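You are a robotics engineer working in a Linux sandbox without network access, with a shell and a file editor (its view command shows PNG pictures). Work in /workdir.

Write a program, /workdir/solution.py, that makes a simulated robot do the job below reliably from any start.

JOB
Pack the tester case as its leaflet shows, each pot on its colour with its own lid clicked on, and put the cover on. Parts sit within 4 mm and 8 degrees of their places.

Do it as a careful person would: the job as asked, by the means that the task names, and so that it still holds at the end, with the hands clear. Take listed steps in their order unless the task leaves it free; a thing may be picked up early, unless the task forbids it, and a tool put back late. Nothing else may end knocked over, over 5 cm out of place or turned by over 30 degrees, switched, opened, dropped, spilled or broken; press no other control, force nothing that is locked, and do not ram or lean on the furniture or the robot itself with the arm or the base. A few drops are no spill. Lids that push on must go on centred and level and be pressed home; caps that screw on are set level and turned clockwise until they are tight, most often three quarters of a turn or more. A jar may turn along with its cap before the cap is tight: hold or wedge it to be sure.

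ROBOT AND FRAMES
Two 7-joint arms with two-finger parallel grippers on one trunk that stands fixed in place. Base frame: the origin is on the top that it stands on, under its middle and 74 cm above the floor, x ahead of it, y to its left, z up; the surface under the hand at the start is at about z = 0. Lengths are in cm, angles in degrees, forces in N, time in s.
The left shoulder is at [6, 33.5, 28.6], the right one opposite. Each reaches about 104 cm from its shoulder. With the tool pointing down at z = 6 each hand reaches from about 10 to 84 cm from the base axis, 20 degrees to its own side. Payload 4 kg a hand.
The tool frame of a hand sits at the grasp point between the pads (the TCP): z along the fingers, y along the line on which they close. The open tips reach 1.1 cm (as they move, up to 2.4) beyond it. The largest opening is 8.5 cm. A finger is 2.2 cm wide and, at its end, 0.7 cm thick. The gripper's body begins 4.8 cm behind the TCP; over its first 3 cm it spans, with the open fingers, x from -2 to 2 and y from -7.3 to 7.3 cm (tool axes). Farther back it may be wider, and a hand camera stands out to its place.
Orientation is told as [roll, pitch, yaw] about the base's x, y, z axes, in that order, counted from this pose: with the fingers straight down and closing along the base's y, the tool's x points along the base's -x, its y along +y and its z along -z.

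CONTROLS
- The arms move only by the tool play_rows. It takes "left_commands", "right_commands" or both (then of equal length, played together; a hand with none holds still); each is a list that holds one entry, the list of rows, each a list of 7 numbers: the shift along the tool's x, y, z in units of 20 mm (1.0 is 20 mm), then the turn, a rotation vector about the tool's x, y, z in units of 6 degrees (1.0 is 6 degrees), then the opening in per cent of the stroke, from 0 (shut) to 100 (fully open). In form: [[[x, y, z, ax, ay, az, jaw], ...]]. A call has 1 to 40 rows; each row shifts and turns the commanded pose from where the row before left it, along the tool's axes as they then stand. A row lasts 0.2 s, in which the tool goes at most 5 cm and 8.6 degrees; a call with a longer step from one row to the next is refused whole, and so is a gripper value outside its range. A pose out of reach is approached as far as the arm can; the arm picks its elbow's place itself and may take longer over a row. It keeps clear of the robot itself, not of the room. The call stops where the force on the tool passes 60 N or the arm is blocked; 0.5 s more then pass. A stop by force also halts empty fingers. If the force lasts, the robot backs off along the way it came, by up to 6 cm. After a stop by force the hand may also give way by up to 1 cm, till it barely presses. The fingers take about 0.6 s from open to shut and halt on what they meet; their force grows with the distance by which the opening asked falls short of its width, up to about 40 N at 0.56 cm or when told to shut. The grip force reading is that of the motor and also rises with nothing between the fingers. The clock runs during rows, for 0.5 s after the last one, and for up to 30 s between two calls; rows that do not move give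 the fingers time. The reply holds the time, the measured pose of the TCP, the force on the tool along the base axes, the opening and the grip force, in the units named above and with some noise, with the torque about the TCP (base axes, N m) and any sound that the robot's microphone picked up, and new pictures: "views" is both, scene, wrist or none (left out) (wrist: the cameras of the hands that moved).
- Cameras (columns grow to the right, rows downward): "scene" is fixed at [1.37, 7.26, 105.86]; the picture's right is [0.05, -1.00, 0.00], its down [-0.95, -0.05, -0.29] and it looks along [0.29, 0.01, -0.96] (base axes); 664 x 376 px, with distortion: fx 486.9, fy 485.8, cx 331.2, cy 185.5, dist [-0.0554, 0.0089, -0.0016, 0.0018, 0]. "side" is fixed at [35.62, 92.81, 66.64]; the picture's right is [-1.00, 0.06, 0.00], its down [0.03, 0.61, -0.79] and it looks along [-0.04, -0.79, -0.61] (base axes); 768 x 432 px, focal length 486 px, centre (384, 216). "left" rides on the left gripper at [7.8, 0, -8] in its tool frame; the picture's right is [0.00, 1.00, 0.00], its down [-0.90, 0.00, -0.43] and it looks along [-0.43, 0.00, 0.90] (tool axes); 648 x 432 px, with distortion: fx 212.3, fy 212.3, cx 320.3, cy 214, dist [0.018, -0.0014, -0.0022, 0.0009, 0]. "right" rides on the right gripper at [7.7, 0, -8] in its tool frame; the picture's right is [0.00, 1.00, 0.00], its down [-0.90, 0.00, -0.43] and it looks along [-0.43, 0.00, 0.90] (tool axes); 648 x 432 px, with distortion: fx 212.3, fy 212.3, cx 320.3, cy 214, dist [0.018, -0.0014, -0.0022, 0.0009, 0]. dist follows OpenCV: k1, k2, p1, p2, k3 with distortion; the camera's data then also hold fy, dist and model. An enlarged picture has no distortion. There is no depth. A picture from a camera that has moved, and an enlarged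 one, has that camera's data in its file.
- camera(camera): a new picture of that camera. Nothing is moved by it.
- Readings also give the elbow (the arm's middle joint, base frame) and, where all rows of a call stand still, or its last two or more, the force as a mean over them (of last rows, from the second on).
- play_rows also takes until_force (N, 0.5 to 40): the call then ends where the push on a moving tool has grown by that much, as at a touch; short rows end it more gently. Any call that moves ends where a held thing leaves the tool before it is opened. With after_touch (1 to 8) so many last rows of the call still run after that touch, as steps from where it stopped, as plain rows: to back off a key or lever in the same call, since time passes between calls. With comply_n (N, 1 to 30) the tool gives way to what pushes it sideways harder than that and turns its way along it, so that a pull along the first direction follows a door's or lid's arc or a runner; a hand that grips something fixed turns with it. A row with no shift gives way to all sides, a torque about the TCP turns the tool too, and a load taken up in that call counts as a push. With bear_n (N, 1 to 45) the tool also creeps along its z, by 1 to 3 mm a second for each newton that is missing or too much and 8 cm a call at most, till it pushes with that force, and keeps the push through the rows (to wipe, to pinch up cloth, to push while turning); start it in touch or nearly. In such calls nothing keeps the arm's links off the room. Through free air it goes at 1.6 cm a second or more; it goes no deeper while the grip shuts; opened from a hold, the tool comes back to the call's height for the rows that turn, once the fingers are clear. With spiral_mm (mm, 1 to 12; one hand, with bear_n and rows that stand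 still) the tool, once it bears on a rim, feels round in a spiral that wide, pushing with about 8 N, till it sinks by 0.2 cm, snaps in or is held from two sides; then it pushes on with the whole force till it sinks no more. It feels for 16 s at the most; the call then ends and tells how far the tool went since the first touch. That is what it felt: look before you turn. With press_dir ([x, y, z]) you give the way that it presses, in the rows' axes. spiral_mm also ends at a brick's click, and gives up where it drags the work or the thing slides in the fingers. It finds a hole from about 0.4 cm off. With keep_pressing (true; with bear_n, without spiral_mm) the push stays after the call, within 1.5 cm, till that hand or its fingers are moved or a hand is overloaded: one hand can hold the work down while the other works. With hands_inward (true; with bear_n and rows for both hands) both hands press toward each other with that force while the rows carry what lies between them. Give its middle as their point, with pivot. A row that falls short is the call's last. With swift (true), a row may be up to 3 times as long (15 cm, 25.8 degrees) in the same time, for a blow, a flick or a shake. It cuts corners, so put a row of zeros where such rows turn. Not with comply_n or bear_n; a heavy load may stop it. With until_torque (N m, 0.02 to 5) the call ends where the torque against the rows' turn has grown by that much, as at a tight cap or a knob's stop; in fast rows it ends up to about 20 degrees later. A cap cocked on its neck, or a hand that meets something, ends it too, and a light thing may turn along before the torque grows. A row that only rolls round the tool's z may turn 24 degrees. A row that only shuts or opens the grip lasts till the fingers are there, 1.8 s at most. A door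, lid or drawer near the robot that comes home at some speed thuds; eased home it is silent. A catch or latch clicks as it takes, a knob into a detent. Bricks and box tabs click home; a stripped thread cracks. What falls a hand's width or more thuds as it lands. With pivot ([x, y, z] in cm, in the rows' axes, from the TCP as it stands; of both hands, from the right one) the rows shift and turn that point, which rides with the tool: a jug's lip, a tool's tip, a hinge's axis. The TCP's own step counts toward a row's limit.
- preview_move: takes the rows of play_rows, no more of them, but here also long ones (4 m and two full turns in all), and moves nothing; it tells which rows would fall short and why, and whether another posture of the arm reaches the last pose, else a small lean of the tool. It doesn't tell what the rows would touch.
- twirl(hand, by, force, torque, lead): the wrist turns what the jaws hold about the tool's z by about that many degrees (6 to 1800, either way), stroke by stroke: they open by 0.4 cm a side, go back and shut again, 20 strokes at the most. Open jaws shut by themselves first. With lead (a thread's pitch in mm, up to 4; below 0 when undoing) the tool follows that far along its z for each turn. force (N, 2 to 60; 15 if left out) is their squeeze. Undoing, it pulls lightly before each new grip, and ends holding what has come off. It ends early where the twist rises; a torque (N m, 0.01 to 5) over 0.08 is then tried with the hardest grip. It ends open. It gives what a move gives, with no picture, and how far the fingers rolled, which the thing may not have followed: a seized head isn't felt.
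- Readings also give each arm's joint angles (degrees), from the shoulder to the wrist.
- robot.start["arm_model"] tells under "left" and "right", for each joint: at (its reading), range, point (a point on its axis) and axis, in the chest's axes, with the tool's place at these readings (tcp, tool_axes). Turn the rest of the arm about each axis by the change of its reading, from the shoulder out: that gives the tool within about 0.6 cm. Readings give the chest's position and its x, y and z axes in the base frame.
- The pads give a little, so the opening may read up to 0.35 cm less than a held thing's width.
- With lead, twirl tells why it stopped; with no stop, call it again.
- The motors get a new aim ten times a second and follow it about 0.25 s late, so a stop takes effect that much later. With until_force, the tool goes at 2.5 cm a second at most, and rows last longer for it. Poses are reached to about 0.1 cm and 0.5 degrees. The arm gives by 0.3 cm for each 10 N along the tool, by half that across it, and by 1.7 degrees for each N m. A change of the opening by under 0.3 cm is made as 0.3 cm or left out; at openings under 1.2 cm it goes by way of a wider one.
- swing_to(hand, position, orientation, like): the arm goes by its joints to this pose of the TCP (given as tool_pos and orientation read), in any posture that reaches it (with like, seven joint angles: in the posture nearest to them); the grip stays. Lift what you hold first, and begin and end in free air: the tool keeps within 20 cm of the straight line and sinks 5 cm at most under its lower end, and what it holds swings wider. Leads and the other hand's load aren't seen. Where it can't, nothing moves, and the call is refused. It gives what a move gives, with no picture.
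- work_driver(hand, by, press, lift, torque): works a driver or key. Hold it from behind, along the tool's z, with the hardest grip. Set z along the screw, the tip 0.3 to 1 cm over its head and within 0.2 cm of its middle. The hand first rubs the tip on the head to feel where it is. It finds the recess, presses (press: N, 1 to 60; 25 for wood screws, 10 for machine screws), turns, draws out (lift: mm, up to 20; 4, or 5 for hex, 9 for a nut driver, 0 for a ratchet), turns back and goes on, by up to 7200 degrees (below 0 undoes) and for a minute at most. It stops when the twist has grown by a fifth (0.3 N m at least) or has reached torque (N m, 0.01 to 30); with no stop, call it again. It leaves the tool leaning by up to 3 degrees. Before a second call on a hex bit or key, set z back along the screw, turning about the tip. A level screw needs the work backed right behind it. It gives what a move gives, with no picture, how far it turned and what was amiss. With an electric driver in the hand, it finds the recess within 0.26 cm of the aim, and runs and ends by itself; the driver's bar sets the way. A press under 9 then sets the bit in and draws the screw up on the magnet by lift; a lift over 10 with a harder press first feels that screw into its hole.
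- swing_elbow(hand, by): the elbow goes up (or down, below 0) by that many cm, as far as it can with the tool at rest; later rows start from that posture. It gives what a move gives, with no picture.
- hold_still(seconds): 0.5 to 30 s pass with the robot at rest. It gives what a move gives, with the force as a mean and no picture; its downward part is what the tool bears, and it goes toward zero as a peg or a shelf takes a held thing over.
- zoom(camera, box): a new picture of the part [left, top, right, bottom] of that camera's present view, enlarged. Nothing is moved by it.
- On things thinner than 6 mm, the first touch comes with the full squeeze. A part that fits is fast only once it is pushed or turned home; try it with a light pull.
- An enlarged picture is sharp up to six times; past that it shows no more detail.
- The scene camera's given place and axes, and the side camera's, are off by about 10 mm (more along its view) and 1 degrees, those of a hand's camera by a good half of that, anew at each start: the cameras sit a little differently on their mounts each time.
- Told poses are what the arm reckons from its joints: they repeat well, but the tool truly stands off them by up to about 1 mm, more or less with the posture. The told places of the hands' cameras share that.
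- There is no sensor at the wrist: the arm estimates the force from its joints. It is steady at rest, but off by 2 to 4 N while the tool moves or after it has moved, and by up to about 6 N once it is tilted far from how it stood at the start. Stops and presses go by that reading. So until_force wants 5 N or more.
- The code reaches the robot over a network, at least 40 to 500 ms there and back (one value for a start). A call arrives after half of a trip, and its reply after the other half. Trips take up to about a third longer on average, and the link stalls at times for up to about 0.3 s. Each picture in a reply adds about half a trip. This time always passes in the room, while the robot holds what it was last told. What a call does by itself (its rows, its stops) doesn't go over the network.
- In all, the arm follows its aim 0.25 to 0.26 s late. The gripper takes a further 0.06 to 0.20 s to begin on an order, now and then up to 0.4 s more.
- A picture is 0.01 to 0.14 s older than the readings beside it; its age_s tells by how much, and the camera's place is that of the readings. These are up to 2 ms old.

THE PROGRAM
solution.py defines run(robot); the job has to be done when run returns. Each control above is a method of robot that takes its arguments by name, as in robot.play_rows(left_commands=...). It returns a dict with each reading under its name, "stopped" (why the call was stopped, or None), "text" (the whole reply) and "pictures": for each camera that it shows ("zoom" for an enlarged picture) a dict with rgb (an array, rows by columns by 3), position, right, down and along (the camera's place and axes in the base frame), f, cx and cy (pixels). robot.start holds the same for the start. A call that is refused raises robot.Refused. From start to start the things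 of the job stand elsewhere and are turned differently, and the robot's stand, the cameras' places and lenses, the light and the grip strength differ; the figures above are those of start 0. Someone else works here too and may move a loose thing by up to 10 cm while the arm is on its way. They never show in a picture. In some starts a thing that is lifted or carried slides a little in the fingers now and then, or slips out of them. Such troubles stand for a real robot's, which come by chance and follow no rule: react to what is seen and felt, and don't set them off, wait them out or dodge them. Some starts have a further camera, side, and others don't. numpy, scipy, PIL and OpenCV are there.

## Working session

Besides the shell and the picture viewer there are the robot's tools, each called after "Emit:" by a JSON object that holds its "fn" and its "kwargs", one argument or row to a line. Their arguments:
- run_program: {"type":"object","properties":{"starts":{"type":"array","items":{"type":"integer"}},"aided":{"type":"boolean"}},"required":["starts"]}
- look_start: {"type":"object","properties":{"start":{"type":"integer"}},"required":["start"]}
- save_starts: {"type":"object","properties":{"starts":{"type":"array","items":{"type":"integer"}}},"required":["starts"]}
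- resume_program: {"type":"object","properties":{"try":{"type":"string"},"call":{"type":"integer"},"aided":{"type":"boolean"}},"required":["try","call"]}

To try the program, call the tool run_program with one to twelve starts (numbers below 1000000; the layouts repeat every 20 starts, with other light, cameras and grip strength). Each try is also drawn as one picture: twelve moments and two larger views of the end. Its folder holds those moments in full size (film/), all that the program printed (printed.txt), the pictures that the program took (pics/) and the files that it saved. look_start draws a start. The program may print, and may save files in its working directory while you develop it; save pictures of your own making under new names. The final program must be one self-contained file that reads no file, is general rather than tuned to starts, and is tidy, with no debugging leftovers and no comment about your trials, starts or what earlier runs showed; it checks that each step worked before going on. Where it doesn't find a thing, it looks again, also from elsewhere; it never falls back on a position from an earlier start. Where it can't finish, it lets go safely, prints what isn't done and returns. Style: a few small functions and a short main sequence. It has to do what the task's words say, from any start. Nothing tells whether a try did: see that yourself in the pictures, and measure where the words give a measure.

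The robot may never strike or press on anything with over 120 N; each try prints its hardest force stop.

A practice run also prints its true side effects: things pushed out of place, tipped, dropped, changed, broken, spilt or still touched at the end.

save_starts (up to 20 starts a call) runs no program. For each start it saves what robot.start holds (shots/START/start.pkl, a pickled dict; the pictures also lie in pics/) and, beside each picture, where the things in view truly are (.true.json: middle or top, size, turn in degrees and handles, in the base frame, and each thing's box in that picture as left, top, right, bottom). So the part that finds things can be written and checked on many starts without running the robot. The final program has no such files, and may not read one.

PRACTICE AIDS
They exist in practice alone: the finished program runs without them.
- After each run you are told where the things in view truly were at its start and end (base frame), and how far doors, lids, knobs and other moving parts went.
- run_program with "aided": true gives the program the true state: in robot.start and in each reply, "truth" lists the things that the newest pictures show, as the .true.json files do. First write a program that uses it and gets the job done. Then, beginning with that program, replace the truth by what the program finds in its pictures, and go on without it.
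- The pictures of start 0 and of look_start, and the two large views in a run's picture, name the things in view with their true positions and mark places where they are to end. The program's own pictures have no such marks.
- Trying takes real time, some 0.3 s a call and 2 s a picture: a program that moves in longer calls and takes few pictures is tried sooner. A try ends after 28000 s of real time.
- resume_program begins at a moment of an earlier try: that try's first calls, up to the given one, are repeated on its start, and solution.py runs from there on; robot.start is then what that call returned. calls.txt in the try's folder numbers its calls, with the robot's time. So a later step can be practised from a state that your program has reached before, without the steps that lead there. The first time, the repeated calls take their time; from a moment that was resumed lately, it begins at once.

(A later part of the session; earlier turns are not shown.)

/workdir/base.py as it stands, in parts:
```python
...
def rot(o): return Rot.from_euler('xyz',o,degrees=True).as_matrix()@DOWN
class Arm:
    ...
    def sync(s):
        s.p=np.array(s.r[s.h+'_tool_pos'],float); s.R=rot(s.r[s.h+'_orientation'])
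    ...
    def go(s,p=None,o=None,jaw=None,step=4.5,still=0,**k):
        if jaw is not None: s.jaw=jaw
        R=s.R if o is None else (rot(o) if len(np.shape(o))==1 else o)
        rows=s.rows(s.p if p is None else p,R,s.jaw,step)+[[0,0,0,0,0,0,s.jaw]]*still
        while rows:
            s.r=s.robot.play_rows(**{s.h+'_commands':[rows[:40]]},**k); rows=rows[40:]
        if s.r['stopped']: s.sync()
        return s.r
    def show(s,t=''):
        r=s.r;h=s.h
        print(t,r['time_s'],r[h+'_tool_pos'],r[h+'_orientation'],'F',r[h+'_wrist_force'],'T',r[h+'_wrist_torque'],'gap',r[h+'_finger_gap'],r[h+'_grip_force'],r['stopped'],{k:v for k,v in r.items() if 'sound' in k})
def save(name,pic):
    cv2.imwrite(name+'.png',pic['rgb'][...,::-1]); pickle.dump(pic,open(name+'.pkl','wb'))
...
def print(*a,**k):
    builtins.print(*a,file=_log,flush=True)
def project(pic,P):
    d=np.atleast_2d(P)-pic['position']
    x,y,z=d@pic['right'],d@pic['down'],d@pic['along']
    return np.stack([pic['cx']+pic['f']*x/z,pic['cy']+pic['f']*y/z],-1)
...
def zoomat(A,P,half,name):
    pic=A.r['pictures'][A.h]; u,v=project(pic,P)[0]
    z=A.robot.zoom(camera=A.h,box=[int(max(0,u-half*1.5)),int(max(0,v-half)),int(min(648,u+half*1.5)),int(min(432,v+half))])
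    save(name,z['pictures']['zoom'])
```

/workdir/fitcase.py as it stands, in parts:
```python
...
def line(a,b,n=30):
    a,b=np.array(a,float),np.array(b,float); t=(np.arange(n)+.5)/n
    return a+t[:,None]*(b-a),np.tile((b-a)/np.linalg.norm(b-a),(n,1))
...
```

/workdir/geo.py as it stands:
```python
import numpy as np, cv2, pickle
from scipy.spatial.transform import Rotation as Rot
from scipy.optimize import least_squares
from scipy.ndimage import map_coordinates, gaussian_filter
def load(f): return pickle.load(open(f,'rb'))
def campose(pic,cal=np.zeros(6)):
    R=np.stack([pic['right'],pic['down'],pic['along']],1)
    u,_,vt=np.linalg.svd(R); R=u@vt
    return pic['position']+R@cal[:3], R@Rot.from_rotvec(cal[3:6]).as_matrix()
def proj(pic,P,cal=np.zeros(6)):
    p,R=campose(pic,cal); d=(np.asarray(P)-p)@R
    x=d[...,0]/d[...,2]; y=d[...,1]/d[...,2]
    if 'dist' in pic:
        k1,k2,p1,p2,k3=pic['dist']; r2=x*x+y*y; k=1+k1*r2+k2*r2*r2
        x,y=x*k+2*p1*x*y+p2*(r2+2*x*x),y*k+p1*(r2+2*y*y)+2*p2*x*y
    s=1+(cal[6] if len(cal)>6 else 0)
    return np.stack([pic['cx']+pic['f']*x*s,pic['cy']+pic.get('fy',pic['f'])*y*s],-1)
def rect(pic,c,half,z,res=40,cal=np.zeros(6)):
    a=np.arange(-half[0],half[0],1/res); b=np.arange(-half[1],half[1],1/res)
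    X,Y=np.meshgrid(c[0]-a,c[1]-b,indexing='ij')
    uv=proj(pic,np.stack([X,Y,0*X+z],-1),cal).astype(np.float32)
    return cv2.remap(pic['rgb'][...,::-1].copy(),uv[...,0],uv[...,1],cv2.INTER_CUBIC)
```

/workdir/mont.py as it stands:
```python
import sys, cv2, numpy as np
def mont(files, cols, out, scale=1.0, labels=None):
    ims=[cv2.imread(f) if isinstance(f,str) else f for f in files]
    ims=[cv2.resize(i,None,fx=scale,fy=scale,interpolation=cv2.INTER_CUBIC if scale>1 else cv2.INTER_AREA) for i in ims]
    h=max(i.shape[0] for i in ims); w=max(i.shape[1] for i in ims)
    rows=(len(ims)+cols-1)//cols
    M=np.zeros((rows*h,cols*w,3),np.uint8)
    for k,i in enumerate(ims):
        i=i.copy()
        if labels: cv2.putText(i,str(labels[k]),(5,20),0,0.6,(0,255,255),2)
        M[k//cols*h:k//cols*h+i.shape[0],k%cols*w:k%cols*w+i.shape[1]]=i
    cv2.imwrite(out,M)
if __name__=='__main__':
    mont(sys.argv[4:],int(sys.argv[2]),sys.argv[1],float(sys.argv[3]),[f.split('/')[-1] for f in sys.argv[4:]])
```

View /workdir/tmp/m.png

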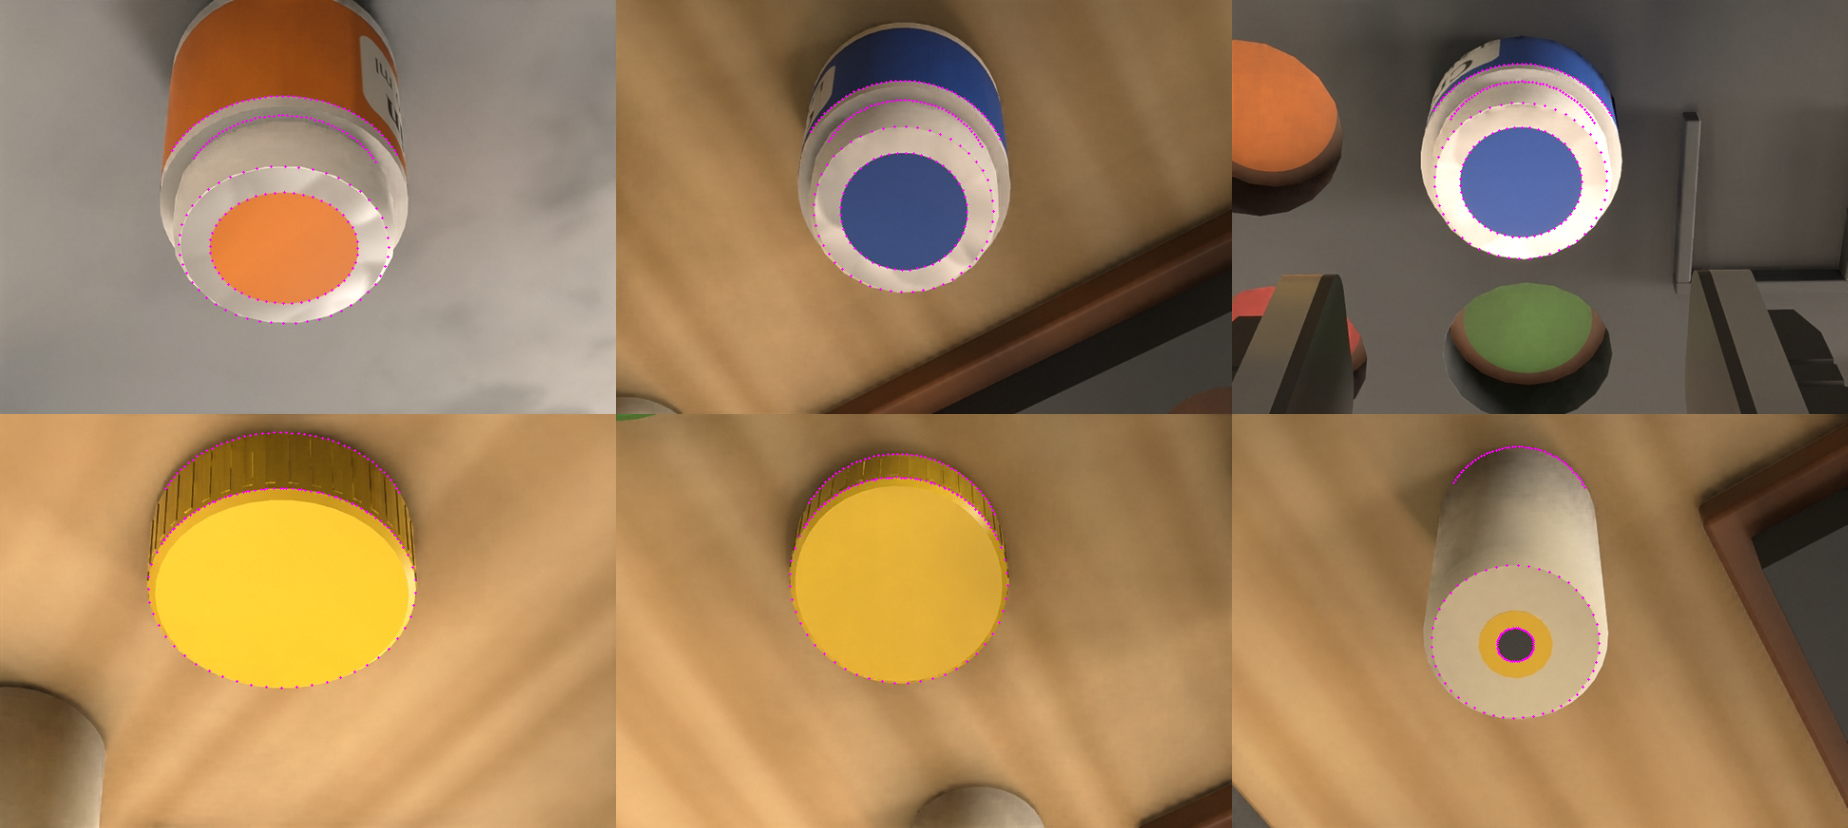

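```bash
cd /workdir && python3 -c "
from geo import *
cal,m=load('tmp/cal0.pkl')
for f in ('o2','o3'):
    p=load(f'runs/004_start0/{f}.pkl'); im=rect(p,[49,18],[4,4],2.1,40,cal).astype(int)
    k=(im[...,0]>im[...,2]+40); ys,xs=np.nonzero(k); print(53-ys.min()/40,53-ys.max()/40,22-xs.min()/40,22-xs.max()/40)
"
cat base.py > solution.py; cat >> solution.py <<'E'
def sideshot(robot,A,name,half=7,off=0):
    pic=robot.start['pictures']['side']; P=A.p+A.R[:,2]*off; u,v=project(pic,P)[0]; h=half*pic['f']/np.linalg.norm(P-pic['position'])
    save(name,robot.zoom(camera='side',box=[int(max(0,u-1.78*h)),int(max(0,v-h)),int(u+1.78*h),int(v+h)])['pictures']['zoom'])
def display(robot,L,name,half=5):
    p,R=L.p.copy(),L.R.copy()
    L.go([p[0],p[1],20]); L.go([42,30,30]); L.go([38,45,32],rot([100,0,0])@Rot.from_euler('z',-45,degrees=True).as_matrix(),still=1); L.show(name)
    sideshot(robot,L,name,half)
    L.go([42,30,30],R)
def sink(L,xy,z0,z1,dz,fmax):
    L.go([*xy,z0+1],step=1)
    for z in np.arange(z0,z1,-dz):
        L.go([*xy,z]); L.show(round(z,2)); t=L.r['text'].split('time_s')[0]
        extra=[l for l in L.r['text'].split('\n') if not l.startswith(('left','right','chest','time'))]
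        if extra: print(extra,[k for k in L.r if not k.startswith(('left','right','chest'))])
        if L.r['left_wrist_force'][2]>fmax: break
def run(robot):
    L=Arm(robot,'left');R=Arm(robot,'right')
    R.go([35,-25,30],[0,0,-90])
    L.go([35.53,-1.55,12],[0,0,90],jaw=70); L.go([35.53,-1.55,5.4],step=1,still=1)
    L.go(jaw=0,still=1); L.show('grip')
    display(robot,L,'pot',9)
    W=np.array([31.66+1.4,15.3+2.8])
    L.go([*W,12]); sink(L,W+[.22,0],7.95,6.1,.2,15)
    L.go(jaw=52,still=2); L.go(L.p+[0,0,8],step=1,views='wrist',still=1); zoomat(L,[*W,5],45,'hz2')
    W2=W+[.15,0]
    L.go([49.4,19.2,12],jaw=75); L.go([49.4,19.2,3.45],step=1,still=1)
    L.go(jaw=0,still=1,views='wrist'); L.show('grip lid'); zoomat(L,L.p+[0,0,-2],60,'lidhand')
    display(robot,L,'lid')
    L.go([*W2,12]); sink(L,W2+[0,.15],8.6,6,.15,40)
    L.go(L.p+[0,0,.6]); L.go(jaw=55,still=2); L.go(L.p+[0,0,6],step=1,views='wrist',still=1); zoomat(L,[*W,5],45,'hz3')
    L.go([44.94,1.95,14],jaw=70); L.go([44.94,1.95,6.4],step=1,still=1)
    L.go(jaw=0,still=1,views='wrist'); L.show('grip roller'); zoomat(L,L.p+[0,0,-2],60,'rollerhand')
    display(robot,L,'roller')
    W3=np.array([31.66+6.8+.15,15.3-8.3])
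    L.go([*W3,13]); sink(L,W3+[0,-.25],8.95,7.1,.2,15)
    L.go(jaw=45,still=2); L.go(L.p+[0,0,8],step=1)
    L.go([45.65,26.8,14],[0,0,92],jaw=35); L.go([45.65,26.8,3.6],step=1,still=1)
    L.go(jaw=0,still=1,views='wrist'); L.show('grip brush'); save('brushhand',L.r['pictures']['left'])
    display(robot,L,'brush',6)
    L.go([45.65,26.8,14]); L.go([45.65,26.8,3.65],step=1,still=1); L.go(jaw=35,still=2); L.go(L.p+[0,0,10],step=1)
    L.go([44.95,46.1,14],[0,0,144],jaw=55); L.go([44.95,46.1,3.5],step=1,still=1)
    L.go(jaw=0,still=1,views='wrist'); L.show('grip swatch'); save('swatchhand',L.r['pictures']['left'])
    display(robot,L,'swatch',7)
    L.go([44.95,46.1,14]); L.go([44.95,46.1,3.55],step=1,still=1); L.go(jaw=55,still=2); L.go(L.p+[0,0,12],step=1)
    L.go([36,45,25],[0,0,90]); L.go([36,45,22],rot([-50,0,0]),still=1); sideshot(robot,L,'g1',10,-6)
    L.go(None,rot([-50,0,0])@Rot.from_euler('z',-90,degrees=True).as_matrix(),still=1); sideshot(robot,L,'g2',10,-6)
    L.go([27.45,45,18],[0,0,92],jaw=60); L.go([27.45,45,9.9],step=1,still=1)
    L.go(jaw=0,still=1,views='wrist'); L.show('grip cover'); save('coverhand',L.r['pictures']['left'])
    L.go(L.p+[0,0,10],step=1,still=3); L.show('lifted'); sideshot(robot,L,'cover',14,6)
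E
```

```text
51.3 47.7 18.35 14.775
51.225 47.575 18.425 14.85
```

```bash
cd /workdir && sed -i 's/49.4,19.2/49.45,16.6/g' solution.py
```

```text
(no output)
```

Emit:
{"fn": "run_program", "kwargs": {
  "starts": [0]
}}

```text
start 0: the program ran to its end; ended at 238 s after 110 calls; force stops 0; side effects: tc cover is still touched; picture: runs/005_start0/film.png
truly, at the start (base frame, cm): red tester middle [32.7, -11.7, 2.9], turned -72.0 degrees; orange tester middle [10.4, 15.1, 2.0], turned -40.0 degrees; yellow tester middle [13.6, -23.1, 2.0], turned -15.0 degrees; green tester middle [9.1, 2.3, 2.0], turned 30.0 degrees; blue tester middle [35.6, -1.6, 2.9], turned 72.0 degrees; purple tester middle [14.5, -13.7, 2.0], turned -28.0 degrees; mini roller middle [51.5, 10.0, 3.4], turned 137.0 degrees; mini brush middle [45.7, 26.8, 1.5], turned -88.0 degrees; mini roller middle [45.0, 1.9, 3.4], turned -4.0 degrees; mini brush middle [50.7, 26.8, 1.5], turned -93.0 degrees; swatch book middle [45.0, 46.1, 1.6], turned -36.0 degrees; case cover middle [27.5, 45.0, 5.0], turned 92.0 degrees; red lid middle [33.3, -22.0, 1.5], turned -25.0 degrees; orange lid middle [42.5, -25.4, 1.5], turned -161.0 degrees; yellow lid middle [43.1, -4.3, 1.5], turned -92.0 degrees; green lid middle [44.5, -10.6, 1.5], turned 51.0 degrees
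truly, at the end (base frame, cm): red tester middle [32.7, -11.7, 2.9], turned -72.0 degrees; orange tester middle [10.4, 15.1, 2.0], turned -40.0 degrees; yellow tester middle [13.6, -23.1, 2.0], turned -15.0 degrees; green tester middle [9.1, 2.3, 2.0], turned 30.0 degrees; blue tester middle [33.3, 18.2, 3.9], turned 76.0 degrees; purple tester middle [14.5, -13.7, 2.0], turned -28.0 degrees; mini roller middle [51.5, 10.0, 3.4], turned 137.0 degrees; mini brush middle [45.7, 26.8, 1.5], turned -88.0 degrees; mini roller middle [38.5, 7.6, 4.5], turned -4.0 degrees; mini brush middle [50.7, 26.8, 1.5], turned -93.0 degrees; swatch book middle [45.1, 46.0, 1.6], turned -36.0 degrees; case cover middle [27.5, 45.0, 15.0], turned 92.0 degrees; red lid middle [33.3, -22.0, 1.5], turned -25.0 degrees; orange lid middle [42.5, -25.4, 1.5], turned -161.0 degrees; yellow lid middle [43.1, -4.3, 1.5], turned -92.0 degrees; green lid middle [44.5, -10.6, 1.5], turned 51.0 degrees
```

```bash
cd /workdir/runs/005_start0; cat log.txt | cut -c1-200 | sed 's/None {}//'; python3 -c "
import sys; sys.path.insert(0,'/workdir')
from mont import *
mont([f+'.png' for f in 'pot lid roller brush swatch cover g1 g2 hz3 lidhand rollerhand brushhand'.split()],3,'/workdir/tmp/m.png',0.8)
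"
```

```text
grip 11.6 [35.49, -1.54, 5.44] [0.2, 0.2, 90.1] F [-1.8, 0.4, 0.1] T [0.05, -0.28, 0.0] gap 3.55 39.4 
pot 21.7 [38.02, 45.02, 31.98] [104.1, -43.9, -9.9] F [-1.7, -4.3, 4.8] T [-0.8, -0.11, -0.41] gap 3.55 39.7 
7.95 32.3 [33.39, 18.12, 7.99] [0.0, 0.0, 90.1] F [-1.7, 0.7, 0.1] T [-0.07, -0.28, 0.01] gap 3.55 40.3 
7.75 34.3 [33.28, 18.11, 7.81] [0.0, 0.0, 90.1] F [-0.9, -0.5, 0.0] T [0.12, -0.21, 0.06] gap 3.55 40.0 
7.55 35.6 [33.2, 18.14, 7.63] [0.1, -0.1, 90.1] F [-4.3, -0.1, 1.0] T [0.06, -0.32, 0.11] gap 3.55 39.8 
7.35 36.8 [33.2, 18.13, 7.39] [0.2, 0.0, 90.1] F [-4.4, -0.1, 1.3] T [0.03, -0.25, 0.06] gap 3.55 39.7 
7.15 38.1 [33.22, 18.12, 7.15] [0.2, 0.0, 90.1] F [-3.9, -0.8, 1.6] T [0.08, -0.07, 0.04] gap 3.55 39.9 
6.95 39.4 [33.22, 18.14, 7.0] [0.2, 0.0, 90.1] F [-5.0, -0.8, 1.1] T [0.13, -0.21, 0.03] gap 3.55 38.8 
6.75 40.6 [33.22, 18.14, 6.76] [0.2, 0.0, 90.1] F [-3.3, -0.9, 0.7] T [0.1, -0.01, 0.02] gap 3.55 39.5 
6.55 41.9 [33.21, 18.13, 6.6] [0.2, 0.0, 90.1] F [-4.5, 0.4, -0.1] T [-0.09, -0.17, 0.03] gap 3.55 39.3 
6.35 43.0 [33.22, 18.12, 6.43] [0.2, 0.0, 90.1] F [-4.1, 0.5, 1.9] T [-0.11, -0.04, 0.01] gap 3.55 39.9 
6.15 44.2 [33.23, 18.11, 6.43] [0.2, 0.0, 90.2] F [-4.8, 1.0, 5.8] T [-0.08, -0.03, 0.01] gap 3.55 40.3 
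grip lid 58.0 [49.45, 16.66, 3.43] [0.1, 0.1, 90.1] F [-2.4, -0.9, 1.0] T [0.22, -0.44, 0.0] gap 3.81 39.9 
lid 68.4 [37.97, 45.04, 32.01] [104.0, -44.1, -10.0] F [0.1, -4.0, 4.2] T [-0.86, -0.16, -0.01] gap 3.81 40.3 
8.6 77.9 [33.2, 18.34, 8.66] [0.1, 0.0, 90.0] F [-2.3, -0.7, 0.1] T [0.17, -0.3, 0.02] gap 3.81 39.7 
8.45 79.3 [33.24, 18.32, 8.5] [0.1, 0.0, 90.0] F [-1.8, -0.1, 0.2] T [0.1, -0.24, 0.02] gap 3.81 39.3 
8.3 80.5 [33.25, 18.31, 8.37] [0.1, 0.0, 90.0] F [-2.3, 0.0, 0.3] T [0.1, -0.21, 0.03] gap 3.81 40.0 
8.15 81.7 [33.25, 18.29, 8.36] [0.2, 0.1, 90.0] F [-2.7, 0.4, 4.5] T [0.06, -0.15, 0.03] gap 3.81 39.8 
8.0 83.0 [33.26, 18.28, 8.35] [0.2, 0.2, 90.0] F [-2.9, 0.9, 7.3] T [0.04, -0.09, 0.02] gap 3.81 40.1 
7.85 84.2 [33.25, 18.32, 8.24] [0.2, 0.3, 90.0] F [-2.7, 1.0, 9.2] T [0.12, -0.03, 0.05] gap 3.81 39.5 
7.7 85.4 [33.26, 18.27, 7.79] [0.1, 0.0, 90.0] F [-2.3, -0.2, 5.4] T [0.16, -0.2, 0.17] gap 3.81 40.1 
7.55 86.5 [33.26, 18.27, 7.77] [0.0, -0.1, 90.0] F [-2.9, 0.0, 7.5] T [0.15, -0.18, 0.17] gap 3.81 39.4 
7.4 87.7 [33.25, 18.26, 7.74] [0.1, -0.1, 89.9] F [-3.5, -1.7, 10.0] T [0.23, -0.15, 0.19] gap 3.81 39.0 
7.25 89.0 [33.26, 18.25, 7.7] [0.1, -0.1, 90.0] F [-3.9, 0.6, 11.4] T [0.12, -0.19, 0.18] gap 3.81 39.3 
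7.1 90.2 [33.31, 18.25, 7.59] [0.1, 0.0, 89.9] F [-4.2, -1.4, 14.4] T [0.21, -0.16, 0.18] gap 3.81 39.7 
6.95 91.5 [33.25, 18.25, 7.5] [0.2, 0.0, 89.9] F [-4.3, -1.8, 15.8] T [0.29, -0.01, 0.16] gap 3.81 39.8 
['heard: snap'] ['stopped', 'text', 'time_s', 'heard', 'pictures']
6.8 92.7 [33.25, 18.24, 7.5] [0.2, 0.0, 89.9] F [-4.7, -1.0, 20.1] T [0.27, -0.01, 0.15] gap 3.81 40.2 
6.65 94.0 [33.26, 18.24, 7.49] [0.2, 0.1, 89.9] F [-5.1, -0.7, 22.7] T [0.27, 0.0, 0.15] gap 3.81 39.7 
6.5 95.2 [33.28, 18.23, 7.46] [0.0, 0.1, 89.9] F [-6.3, 0.0, 27.6] T [0.24, -0.04, 0.16] gap 3.81 40.1 
6.35 96.4 [33.3, 18.22, 7.39] [0.0, 0.2, 89.9] F [-6.5, 1.3, 28.9] T [0.07, -0.03, 0.14] gap 3.81 39.4 
6.2 97.6 [33.28, 18.2, 7.25] [-0.1, 0.2, 89.9] F [-5.3, 0.5, 28.4] T [0.23, -0.07, 0.14] gap 3.81 39.7 
6.05 99.0 [33.31, 18.18, 7.09] [-0.1, 0.2, 89.9] F [-7.5, -0.7, 26.9] T [0.35, -0.32, 0.16] gap 3.78 38.7 
grip roller 113.1 [44.99, 2.01, 6.41] [-0.1, 0.2, 90.0] F [-0.8, -0.4, 0.4] T [0.11, -0.23, 0.03] gap 3.01 39.3 
roller 124.1 [38.12, 45.04, 31.99] [104.0, -44.4, -9.7] F [-0.7, -4.5, 4.4] T [-0.83, -0.15, -0.26] gap 3.01 39.8 
8.95 135.8 [38.67, 6.75, 9.02] [0.0, 0.0, 90.0] F [-1.5, -1.4, 0.0] T [0.29, -0.32, 0.02] gap 3.01 39.7 
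8.75 137.0 [38.68, 6.76, 8.82] [0.0, 0.0, 90.0] F [-1.7, -0.7, 0.2] T [0.13, -0.36, 0.08] gap 3.01 39.9 
8.55 138.2 [38.7, 6.75, 8.81] [0.0, 0.1, 90.0] F [-1.9, -0.2, 4.4] T [0.15, -0.29, 0.07] gap 3.01 39.6 
8.35 139.4 [38.72, 6.74, 8.81] [0.0, 0.1, 90.0] F [-2.7, 0.7, 8.6] T [0.16, -0.2, 0.06] gap 3.01 39.8 
8.15 140.7 [38.72, 6.75, 8.8] [0.0, 0.2, 89.9] F [-3.5, 1.6, 13.2] T [0.13, -0.17, 0.05] gap 3.01 39.6 
7.95 141.8 [38.72, 6.75, 8.79] [-0.2, 0.4, 89.9] F [-2.9, 1.4, 16.7] T [0.02, -0.13, 0.04] gap 3.01 39.6 
grip brush 154.4 [45.75, 26.85, 3.61] [0.0, 0.0, 91.9] F [-2.1, -0.4, 0.2] T [0.14, -0.4, 0.03] gap 1.6 39.6 
brush 162.5 [38.11, 45.05, 32.0] [104.2, -44.0, -9.8] F [-2.1, -5.6, 4.4] T [-0.74, -0.18, -0.52] gap 1.6 39.7 
grip swatch 185.0 [44.99, 46.14, 3.57] [-0.2, 0.0, 144.1] F [-1.2, -1.2, 0.8] T [0.16, -0.18, 0.02] gap 3.01 40.4 
swatch 195.2 [38.03, 45.1, 32.01] [103.8, -44.0, -9.5] F [-2.3, -6.9, 3.6] T [-0.83, -0.15, -0.5] gap 3.01 39.8 
grip cover 232.6 [27.55, 45.04, 9.82] [0.0, 0.0, 91.9] F [-1.2, 1.0, 0.0] T [-0.1, -0.27, -0.07] gap 1.6 39.6 
lifted 236.6 [27.51, 44.99, 19.83] [0.1, 0.0, 92.0] F [-0.6, 0.7, -4.2] T [-0.03, -0.17, -0.05] gap 1.6 39.8 
```

View /workdir/tmp/m.png

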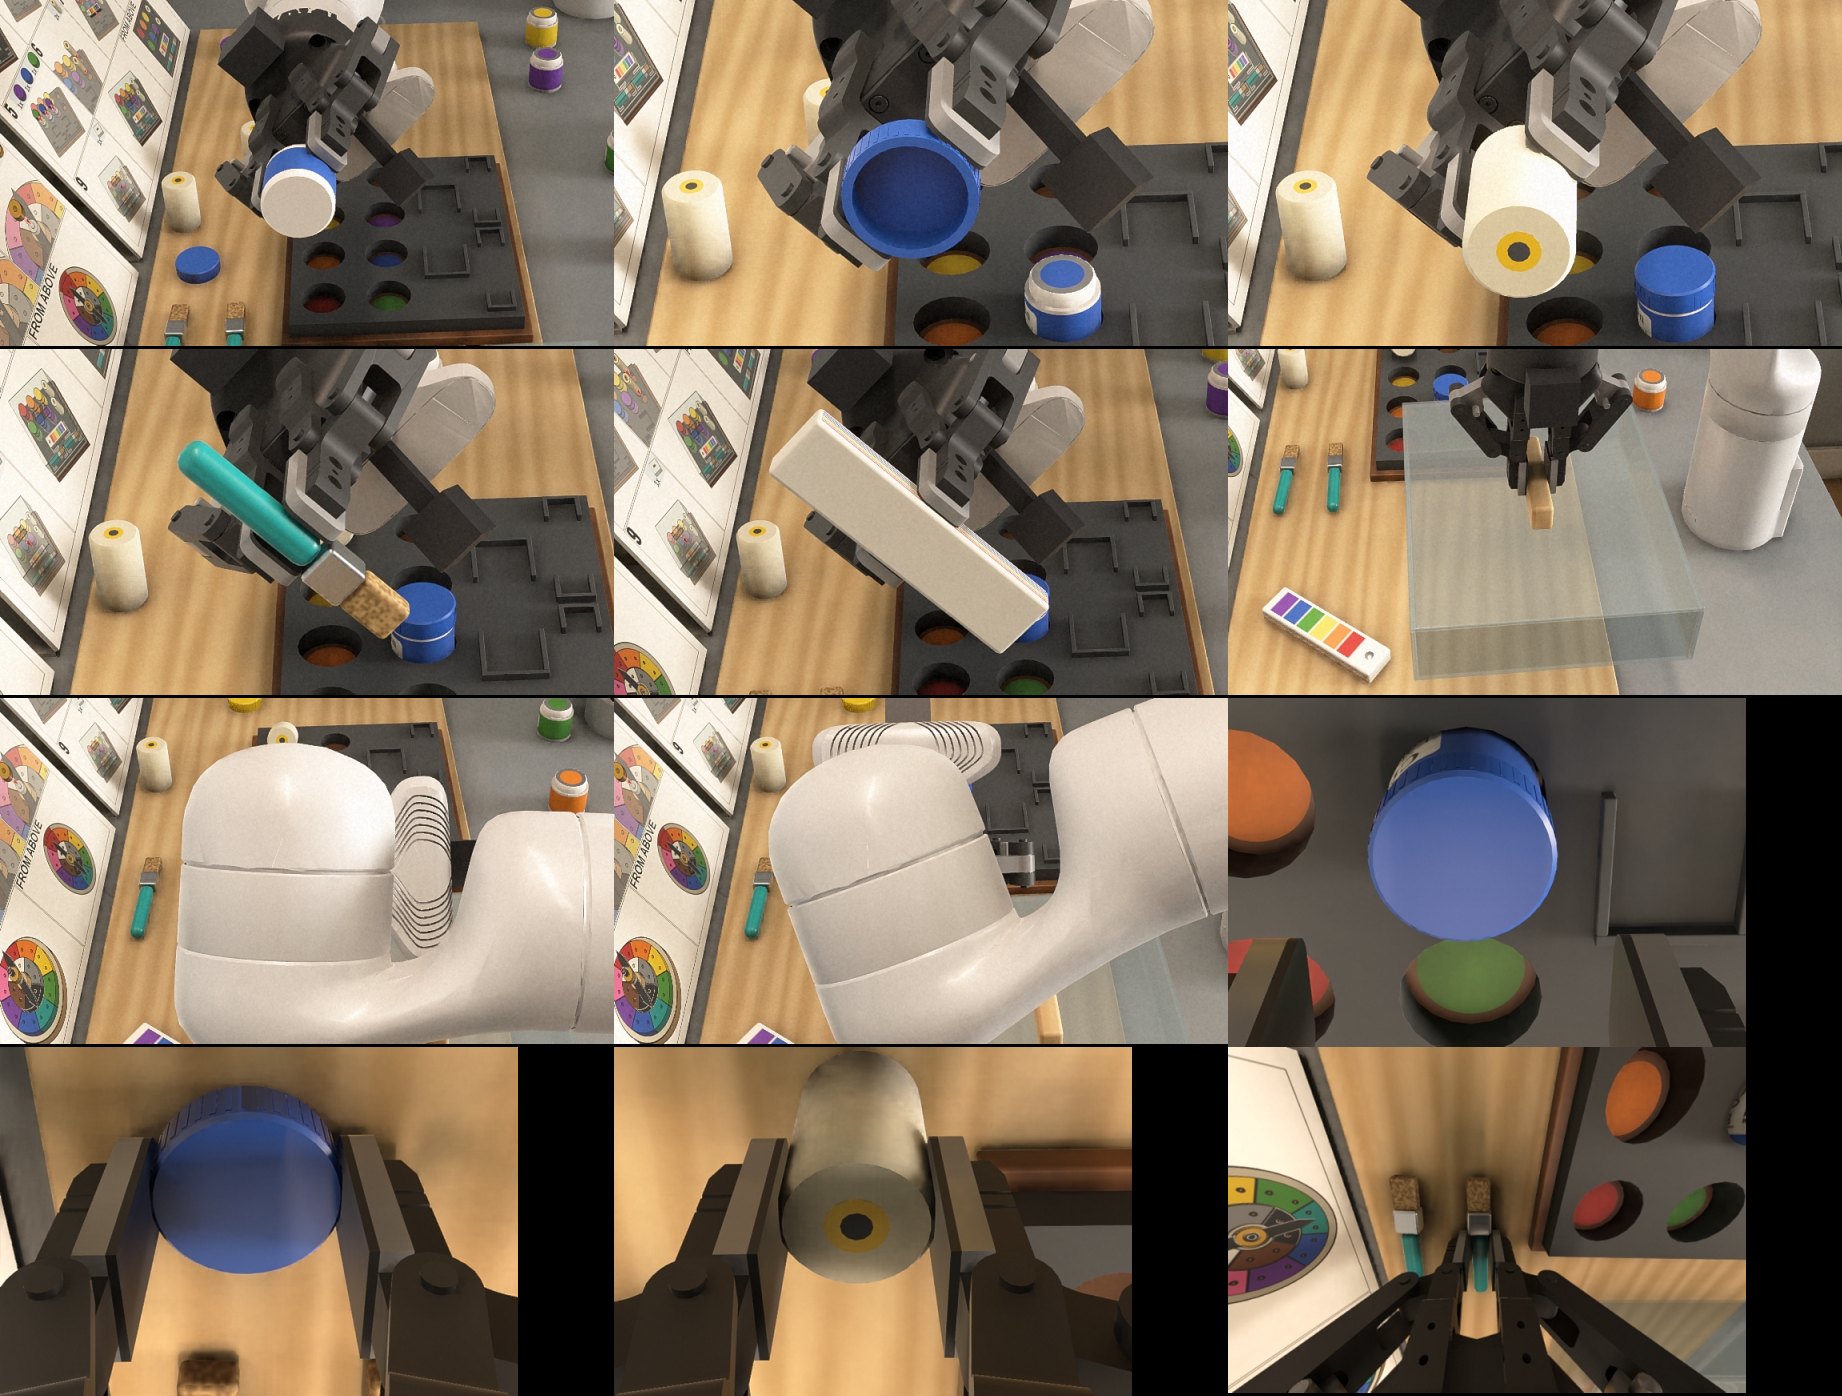

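```bash
cd /workdir
cat base.py > solution.py; cat >> solution.py <<'E'
import time
def run(robot):
    L=Arm(robot,'left');R=Arm(robot,'right')
    L.go([35,25,20],[0,0,90],jaw=50,still=1)
    look=rot([60,0,0])@Rot.from_euler('z',90,degrees=True).as_matrix()
    R.go([35,-15,30],[0,0,-90])
    r=R.go([35,-2,19],look,views='wrist',still=1); R.show('R'); save('a',r['pictures']['right']); print(L.p,L.R)
    L.go([35,25,20],[0,0,180],still=1); r=robot.camera(camera='right'); save('b',r['pictures']['right'])
    L.go([35,25,20],[0,0,180],jaw=100,still=2); r=robot.camera(camera='right'); save('b2',r['pictures']['right'])
    R.go([35,-25,30],[0,0,-90])
    L.go([38,12,22],[0,-15,180],views='wrist',still=1); save('c',L.r['pictures']['left']); L.show('c')
    t=time.time(); r=robot.swing_to(hand='left',position=[35,40,25],orientation=[0,0,120]); print(time.time()-t,r['text']); L.r=r; L.sync()
    t=time.time(); r=robot.swing_elbow(hand='left',by=10); print(time.time()-t,r['text'][:330]); L.r=r; L.sync()
    for P,o in [([9,2,4.5],[0,0,-90]),([9,2,4.5],[0,0,-180]),([0,-11,4.5],[0,0,-180]),([5,-23,4.5],[0,0,-90]),([10,15,4.5],[0,0,-90])]:
        p,Q=R.p.copy(),R.R.copy()
        rows=R.rows([P[0],P[1],20],rot(o),60)+R.rows(P,rot(o),60); R.p,R.R=p,Q
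        t=time.time(); r=robot.preview_move(right_commands=[rows]); print(P,o,len(rows),time.time()-t,{k:v for k,v in r.items() if k!='pictures'})
E
```

```text
(no output)
```

Emit:
{"fn": "run_program", "kwargs": {
  "starts": [0,20]
}}

```text
start 0: the program ran to its end; ended at 32 s after 16 calls; force stops 0; side effects: none; picture: runs/006_start0/film.png
truly, at the start (base frame, cm): red tester middle [32.7, -11.7, 2.9], turned -72.0 degrees; orange tester middle [10.4, 15.1, 2.0], turned -40.0 degrees; yellow tester middle [13.6, -23.1, 2.0], turned -15.0 degrees; green tester middle [9.1, 2.3, 2.0], turned 30.0 degrees; blue tester middle [35.6, -1.6, 2.9], turned 72.0 degrees; purple tester middle [14.5, -13.7, 2.0], turned -28.0 degrees; mini roller middle [51.5, 10.0, 3.4], turned 137.0 degrees; mini brush middle [45.7, 26.8, 1.5], turned -88.0 degrees; mini roller middle [45.0, 1.9, 3.4], turned -4.0 degrees; mini brush middle [50.7, 26.8, 1.5], turned -93.0 degrees; swatch book middle [45.0, 46.1, 1.6], turned -36.0 degrees; case cover middle [27.5, 45.0, 5.0], turned 92.0 degrees; red lid middle [33.3, -22.0, 1.5], turned -25.0 degrees; orange lid middle [42.5, -25.4, 1.5], turned -161.0 degrees; yellow lid middle [43.1, -4.3, 1.5], turned -92.0 degrees; green lid middle [44.5, -10.6, 1.5], turned 51.0 degrees
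truly, at the end (base frame, cm): red tester middle [32.7, -11.7, 2.9], turned -72.0 degrees; orange tester middle [10.4, 15.1, 2.0], turned -40.0 degrees; yellow tester middle [13.6, -23.1, 2.0], turned -15.0 degrees; green tester middle [9.1, 2.3, 2.0], turned 30.0 degrees; blue tester middle [35.6, -1.6, 2.9], turned 72.0 degrees; purple tester middle [14.5, -13.7, 2.0], turned -28.0 degrees; mini roller middle [51.5, 10.0, 3.4], turned 137.0 degrees; mini brush middle [45.7, 26.8, 1.5], turned -88.0 degrees; mini roller middle [45.0, 1.9, 3.4], turned -4.0 degrees; mini brush middle [50.7, 26.8, 1.5], turned -93.0 degrees; swatch book middle [45.0, 46.1, 1.6], turned -36.0 degrees; case cover middle [27.5, 45.0, 5.0], turned 92.0 degrees; red lid middle [33.3, -22.0, 1.5], turned -25.0 degrees; orange lid middle [42.5, -25.4, 1.5], turned -161.0 degrees; yellow lid middle [43.1, -4.3, 1.5], turned -92.0 degrees; green lid middle [44.5, -10.6, 1.5], turned 51.0 degrees

start 20: the program ran to its end; ended at 27 s after 16 calls; force stops 0; side effects: none; picture: runs/006_start20/film.png
truly, at the start (base frame, cm): red tester middle [32.7, -11.7, 2.9], turned -72.0 degrees; orange tester middle [10.4, 15.1, 2.0], turned -40.0 degrees; yellow tester middle [13.6, -23.1, 2.0], turned -15.0 degrees; green tester middle [9.1, 2.3, 2.0], turned 30.0 degrees; blue tester middle [35.6, -1.6, 2.9], turned 72.0 degrees; purple tester middle [14.5, -13.7, 2.0], turned -28.0 degrees; mini roller middle [51.5, 10.0, 3.4], turned 137.0 degrees; mini brush middle [45.7, 26.8, 1.5], turned -88.0 degrees; mini roller middle [45.0, 1.9, 3.4], turned -4.0 degrees; mini brush middle [50.7, 26.8, 1.5], turned -93.0 degrees; swatch book middle [45.0, 46.1, 1.6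], turned -36.0 degrees; case cover middle [27.5, 45.0, 5.0], turned 92.0 degrees; red lid middle [33.3, -22.0, 1.5], turned -25.0 degrees; orange lid middle [42.5, -25.4, 1.5], turned -161.0 degrees; yellow lid middle [43.1, -4.3, 1.5], turned -92.0 degrees; green lid middle [44.5, -10.6, 1.5], turned 51.0 degrees
truly, at the end (base frame, cm): red tester middle [32.7, -11.7, 2.9], turned -72.0 degrees; orange tester middle [10.4, 15.1, 2.0], turned -40.0 degrees; yellow tester middle [13.6, -23.1, 2.0], turned -15.0 degrees; green tester middle [9.1, 2.3, 2.0], turned 30.0 degrees; blue tester middle [35.6, -1.6, 2.9], turned 72.0 degrees; purple tester middle [14.5, -13.7, 2.0], turned -28.0 degrees; mini roller middle [51.5, 10.0, 3.4], turned 137.0 degrees; mini brush middle [45.7, 26.8, 1.5], turned -88.0 degrees; mini roller middle [45.0, 1.9, 3.4], turned -4.0 degrees; mini brush middle [50.7, 26.8, 1.5], turned -93.0 degrees; swatch book middle [45.0, 46.1, 1.6], turned -36.0 degrees; case cover middle [27.5, 45.0, 5.0], turned 92.0 degrees; red lid middle [33.3, -22.0, 1.5], turned -25.0 degrees; orange lid middle [42.5, -25.4, 1.5], turned -161.0 degrees; yellow lid middle [43.1, -4.3, 1.5], turned -92.0 degrees; green lid middle [44.5, -10.6, 1.5], turned 51.0 degrees
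```

```bash
cd /workdir/runs/; ls -l --time-style=full-iso 00[67]*/log.txt 00[67]*/a.png; cd 006_start0; cat log.txt | cut -c1-700 | grep -v -e '^right_' -e '^chest' -e wrist_ | sed 's/None {}//'; cd /workdir; python3 -c "
from mont import *
from geo import *
def plane(pic,y,res=16):
    X,Z=np.meshgrid(np.arange(15,55,1/res),np.arange(50,15,-1/res))
    uv=proj(pic,np.stack([X,0*X+y,Z],-1)).astype(np.float32)
    im=cv2.remap(pic['rgb'][...,::-1].copy(),uv[...,0],uv[...,1],cv2.INTER_CUBIC)
    im=(255*(im/255)**.6).astype(np.uint8)
    for k in range(0,40,2):
        cv2.line(im,(k*res+res,0),(k*res+res,im.shape[0]),(0,200,200) if k!=19 else (0,0,255),1) if 0 else None
        cv2.putText(im,str(k-20),(k*res-6,im.shape[0]-12),0,.35,(0,0,255)); cv2.line(im,(k*res,im.shape[0]-8),(k*res,im.shape[0]),(0,0,255))
        cv2.putText(im,str(30-k),(10,k*res+4),0,.35,(0,0,255)); cv2.line(im,(0,k*res),(8,k*res),(0,0,255))
    return im
d='runs/006_start0/'
mont([plane(load(d+'a.pkl'),25),plane(load(d+'b.pkl'),25),d+'c.png'],3,'tmp/m.png')
"
```

```text
-rw-r--r-- 1 agent agent 447591 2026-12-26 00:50:38.307216529 +0000 006_start0/a.png
-rw-r--r-- 1 agent agent   3195 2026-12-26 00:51:06.343722768 +0000 006_start0/log.txt
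-rw-r--r-- 1 agent agent 491804 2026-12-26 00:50:39.883216578 +0000 006_start20/a.png
-rw-r--r-- 1 agent agent   3190 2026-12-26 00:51:04.278366551 +0000 006_start20/log.txt
R 10.0 [34.8, -5.66, 23.26] [0.5, 35.9, -89.1] F [-0.4, -1.9, -1.5] T [0.4, 0.0, 0.24] gap 8.51 0.0 stopped in row 7 (right hand): the arm was blocked (upper arm on something outside); the commanded pose is now the measured one {}
[35. 25. 20.] [[ 4.27166836e-17 -1.00000000e+00  0.00000000e+00]
 [-1.00000000e+00  4.02906403e-16  0.00000000e+00]
 [ 0.00000000e+00  0.00000000e+00 -1.00000000e+00]]
c 21.5 [37.89, 11.99, 22.01] [0.1, -14.9, 179.5] F [-1.5, 0.7, -0.8] T [-0.13, -0.07, 0.04] gap 8.51 0.1 
5.9806787967681885 time_s: 28.1
left_tool_pos: [35.03, 40.02, 24.97]
left_orientation: [0.1, 0.0, 119.9]
left_finger_gap: 8.51
left_grip_force: 0.0
left_joint angles: [-22.7, 3.1, -9.2, 114.8, 0.5, 62.2, 73.4]
left_elbow: [7.79, 34.4, 70.61]
hardest press of base, trunk or arm so far: 69 N
stops so far: 1
1.6580867767333984 time_s: 29.3
left_tool_pos: [35.04, 40.0, 24.97]
left_orientation: [0.1, 0.0, 119.9]
left_finger_gap: 8.51
left_grip_force: 0.1
left_joint angles: [-22.6, 3.2, -9.2, 114.7, 0.5, 62.2, 73.3]
left_elbow: [7.79, 34.4, 70.61]
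left hand out of reach, approache
[9, 2, 4.5] [0, 0, -90] 13 1.2761964797973633 {'stopped': None, 'text': "right hand would fall short: row 13 (row 13: the arm would meet the robot's body; short by 2.5 cm and 0.0 degrees; no clear posture reaches the last pose from here; it does with the tool turned by [0.0, 30.0, 0.0] degrees about the base axes)", 'right hand would fall short': "row 13 (row 13: the arm would meet the robot's body; short by 2.5 cm and 0.0 degrees; no clear posture reaches the last pose from here; it does with the tool turned by [0.0, 30.0, 0.0] degrees about the base axes)"}
[9, 2, 4.5] [0, 0, -180] 16 0.7348949909210205 {'stopped': None, 'text': 'every row is in reach', 'every row is in reach': ''}
[0, -11, 4.5] [0, 0, -180] 16 0.5732402801513672 {'stopped': None, 'text': 'every row is in reach', 'every row is in reach': ''}
[5, -23, 4.5] [0, 0, -90] 12 1.5014152526855469 {'stopped': None, 'text': "right hand would fall short: row 7, 8, 9, 10, 11, 12 (row 7: the arm would meet the robot's body; short by 1.0 cm and 0.0 degrees; no clear posture reaches the last pose from here; it does with the tool turned by [-21.0, -21.0, 0.0] degrees about the base axes)", 'right hand would fall short': "row 7, 8, 9, 10, 11, 12 (row 7: the arm would meet the robot's body; short by 1.0 cm and 0.0 degrees; no clear posture reaches the last pose from here; it does with the tool turned by [-21.0, -21.0, 0.0] degrees about the base axes)"}
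[10, 15, 4.5] [0, 0, -90] 15 0.6533627510070801 {'stopped': None, 'text': 'every row is in reach', 'every row is in reach': ''}
```

View /workdir/tmp/m.png

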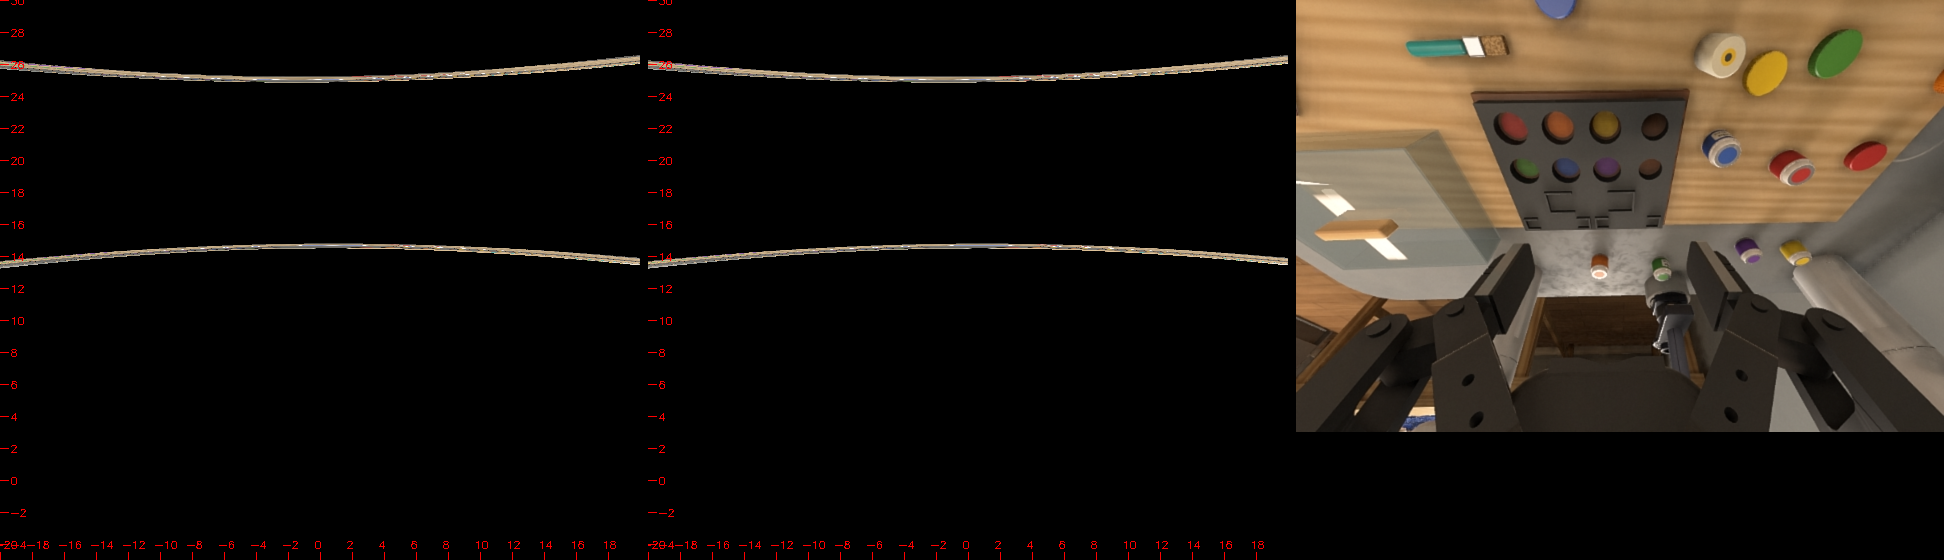

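```bash
cd /workdir; ls runs/006_start0/film; python3 -c "
from mont import *
from geo import *
import glob
f=sorted(glob.glob('runs/006_start0/film/*'))
s=load('shots/0/start.pkl')
im=rect(s['pictures']['scene'],[28,0],[40,65],0,7)
for k in range(-60,70,10):
    cv2.putText(im,str(k),((65-k)*7-10,15),0,.4,(0,0,255)); cv2.line(im,((65-k)*7,18),((65-k)*7,30),(0,0,255))
    cv2.putText(im,str(k),(5,(68-k)*7+4),0,.4,(0,0,255)); cv2.line(im,(30,(68-k)*7),(40,(68-k)*7),(0,0,255))
mont([f[3],im],2,'tmp/m.png')
"
```

```text
00_0s.png
01_0s.png
02_7s.png
03_7s.png
04_14s.png
05_14s.png
06_20s.png
07_20s.png
08_28s.png
09_28s.png
10_32s.png
11_32s.png
```

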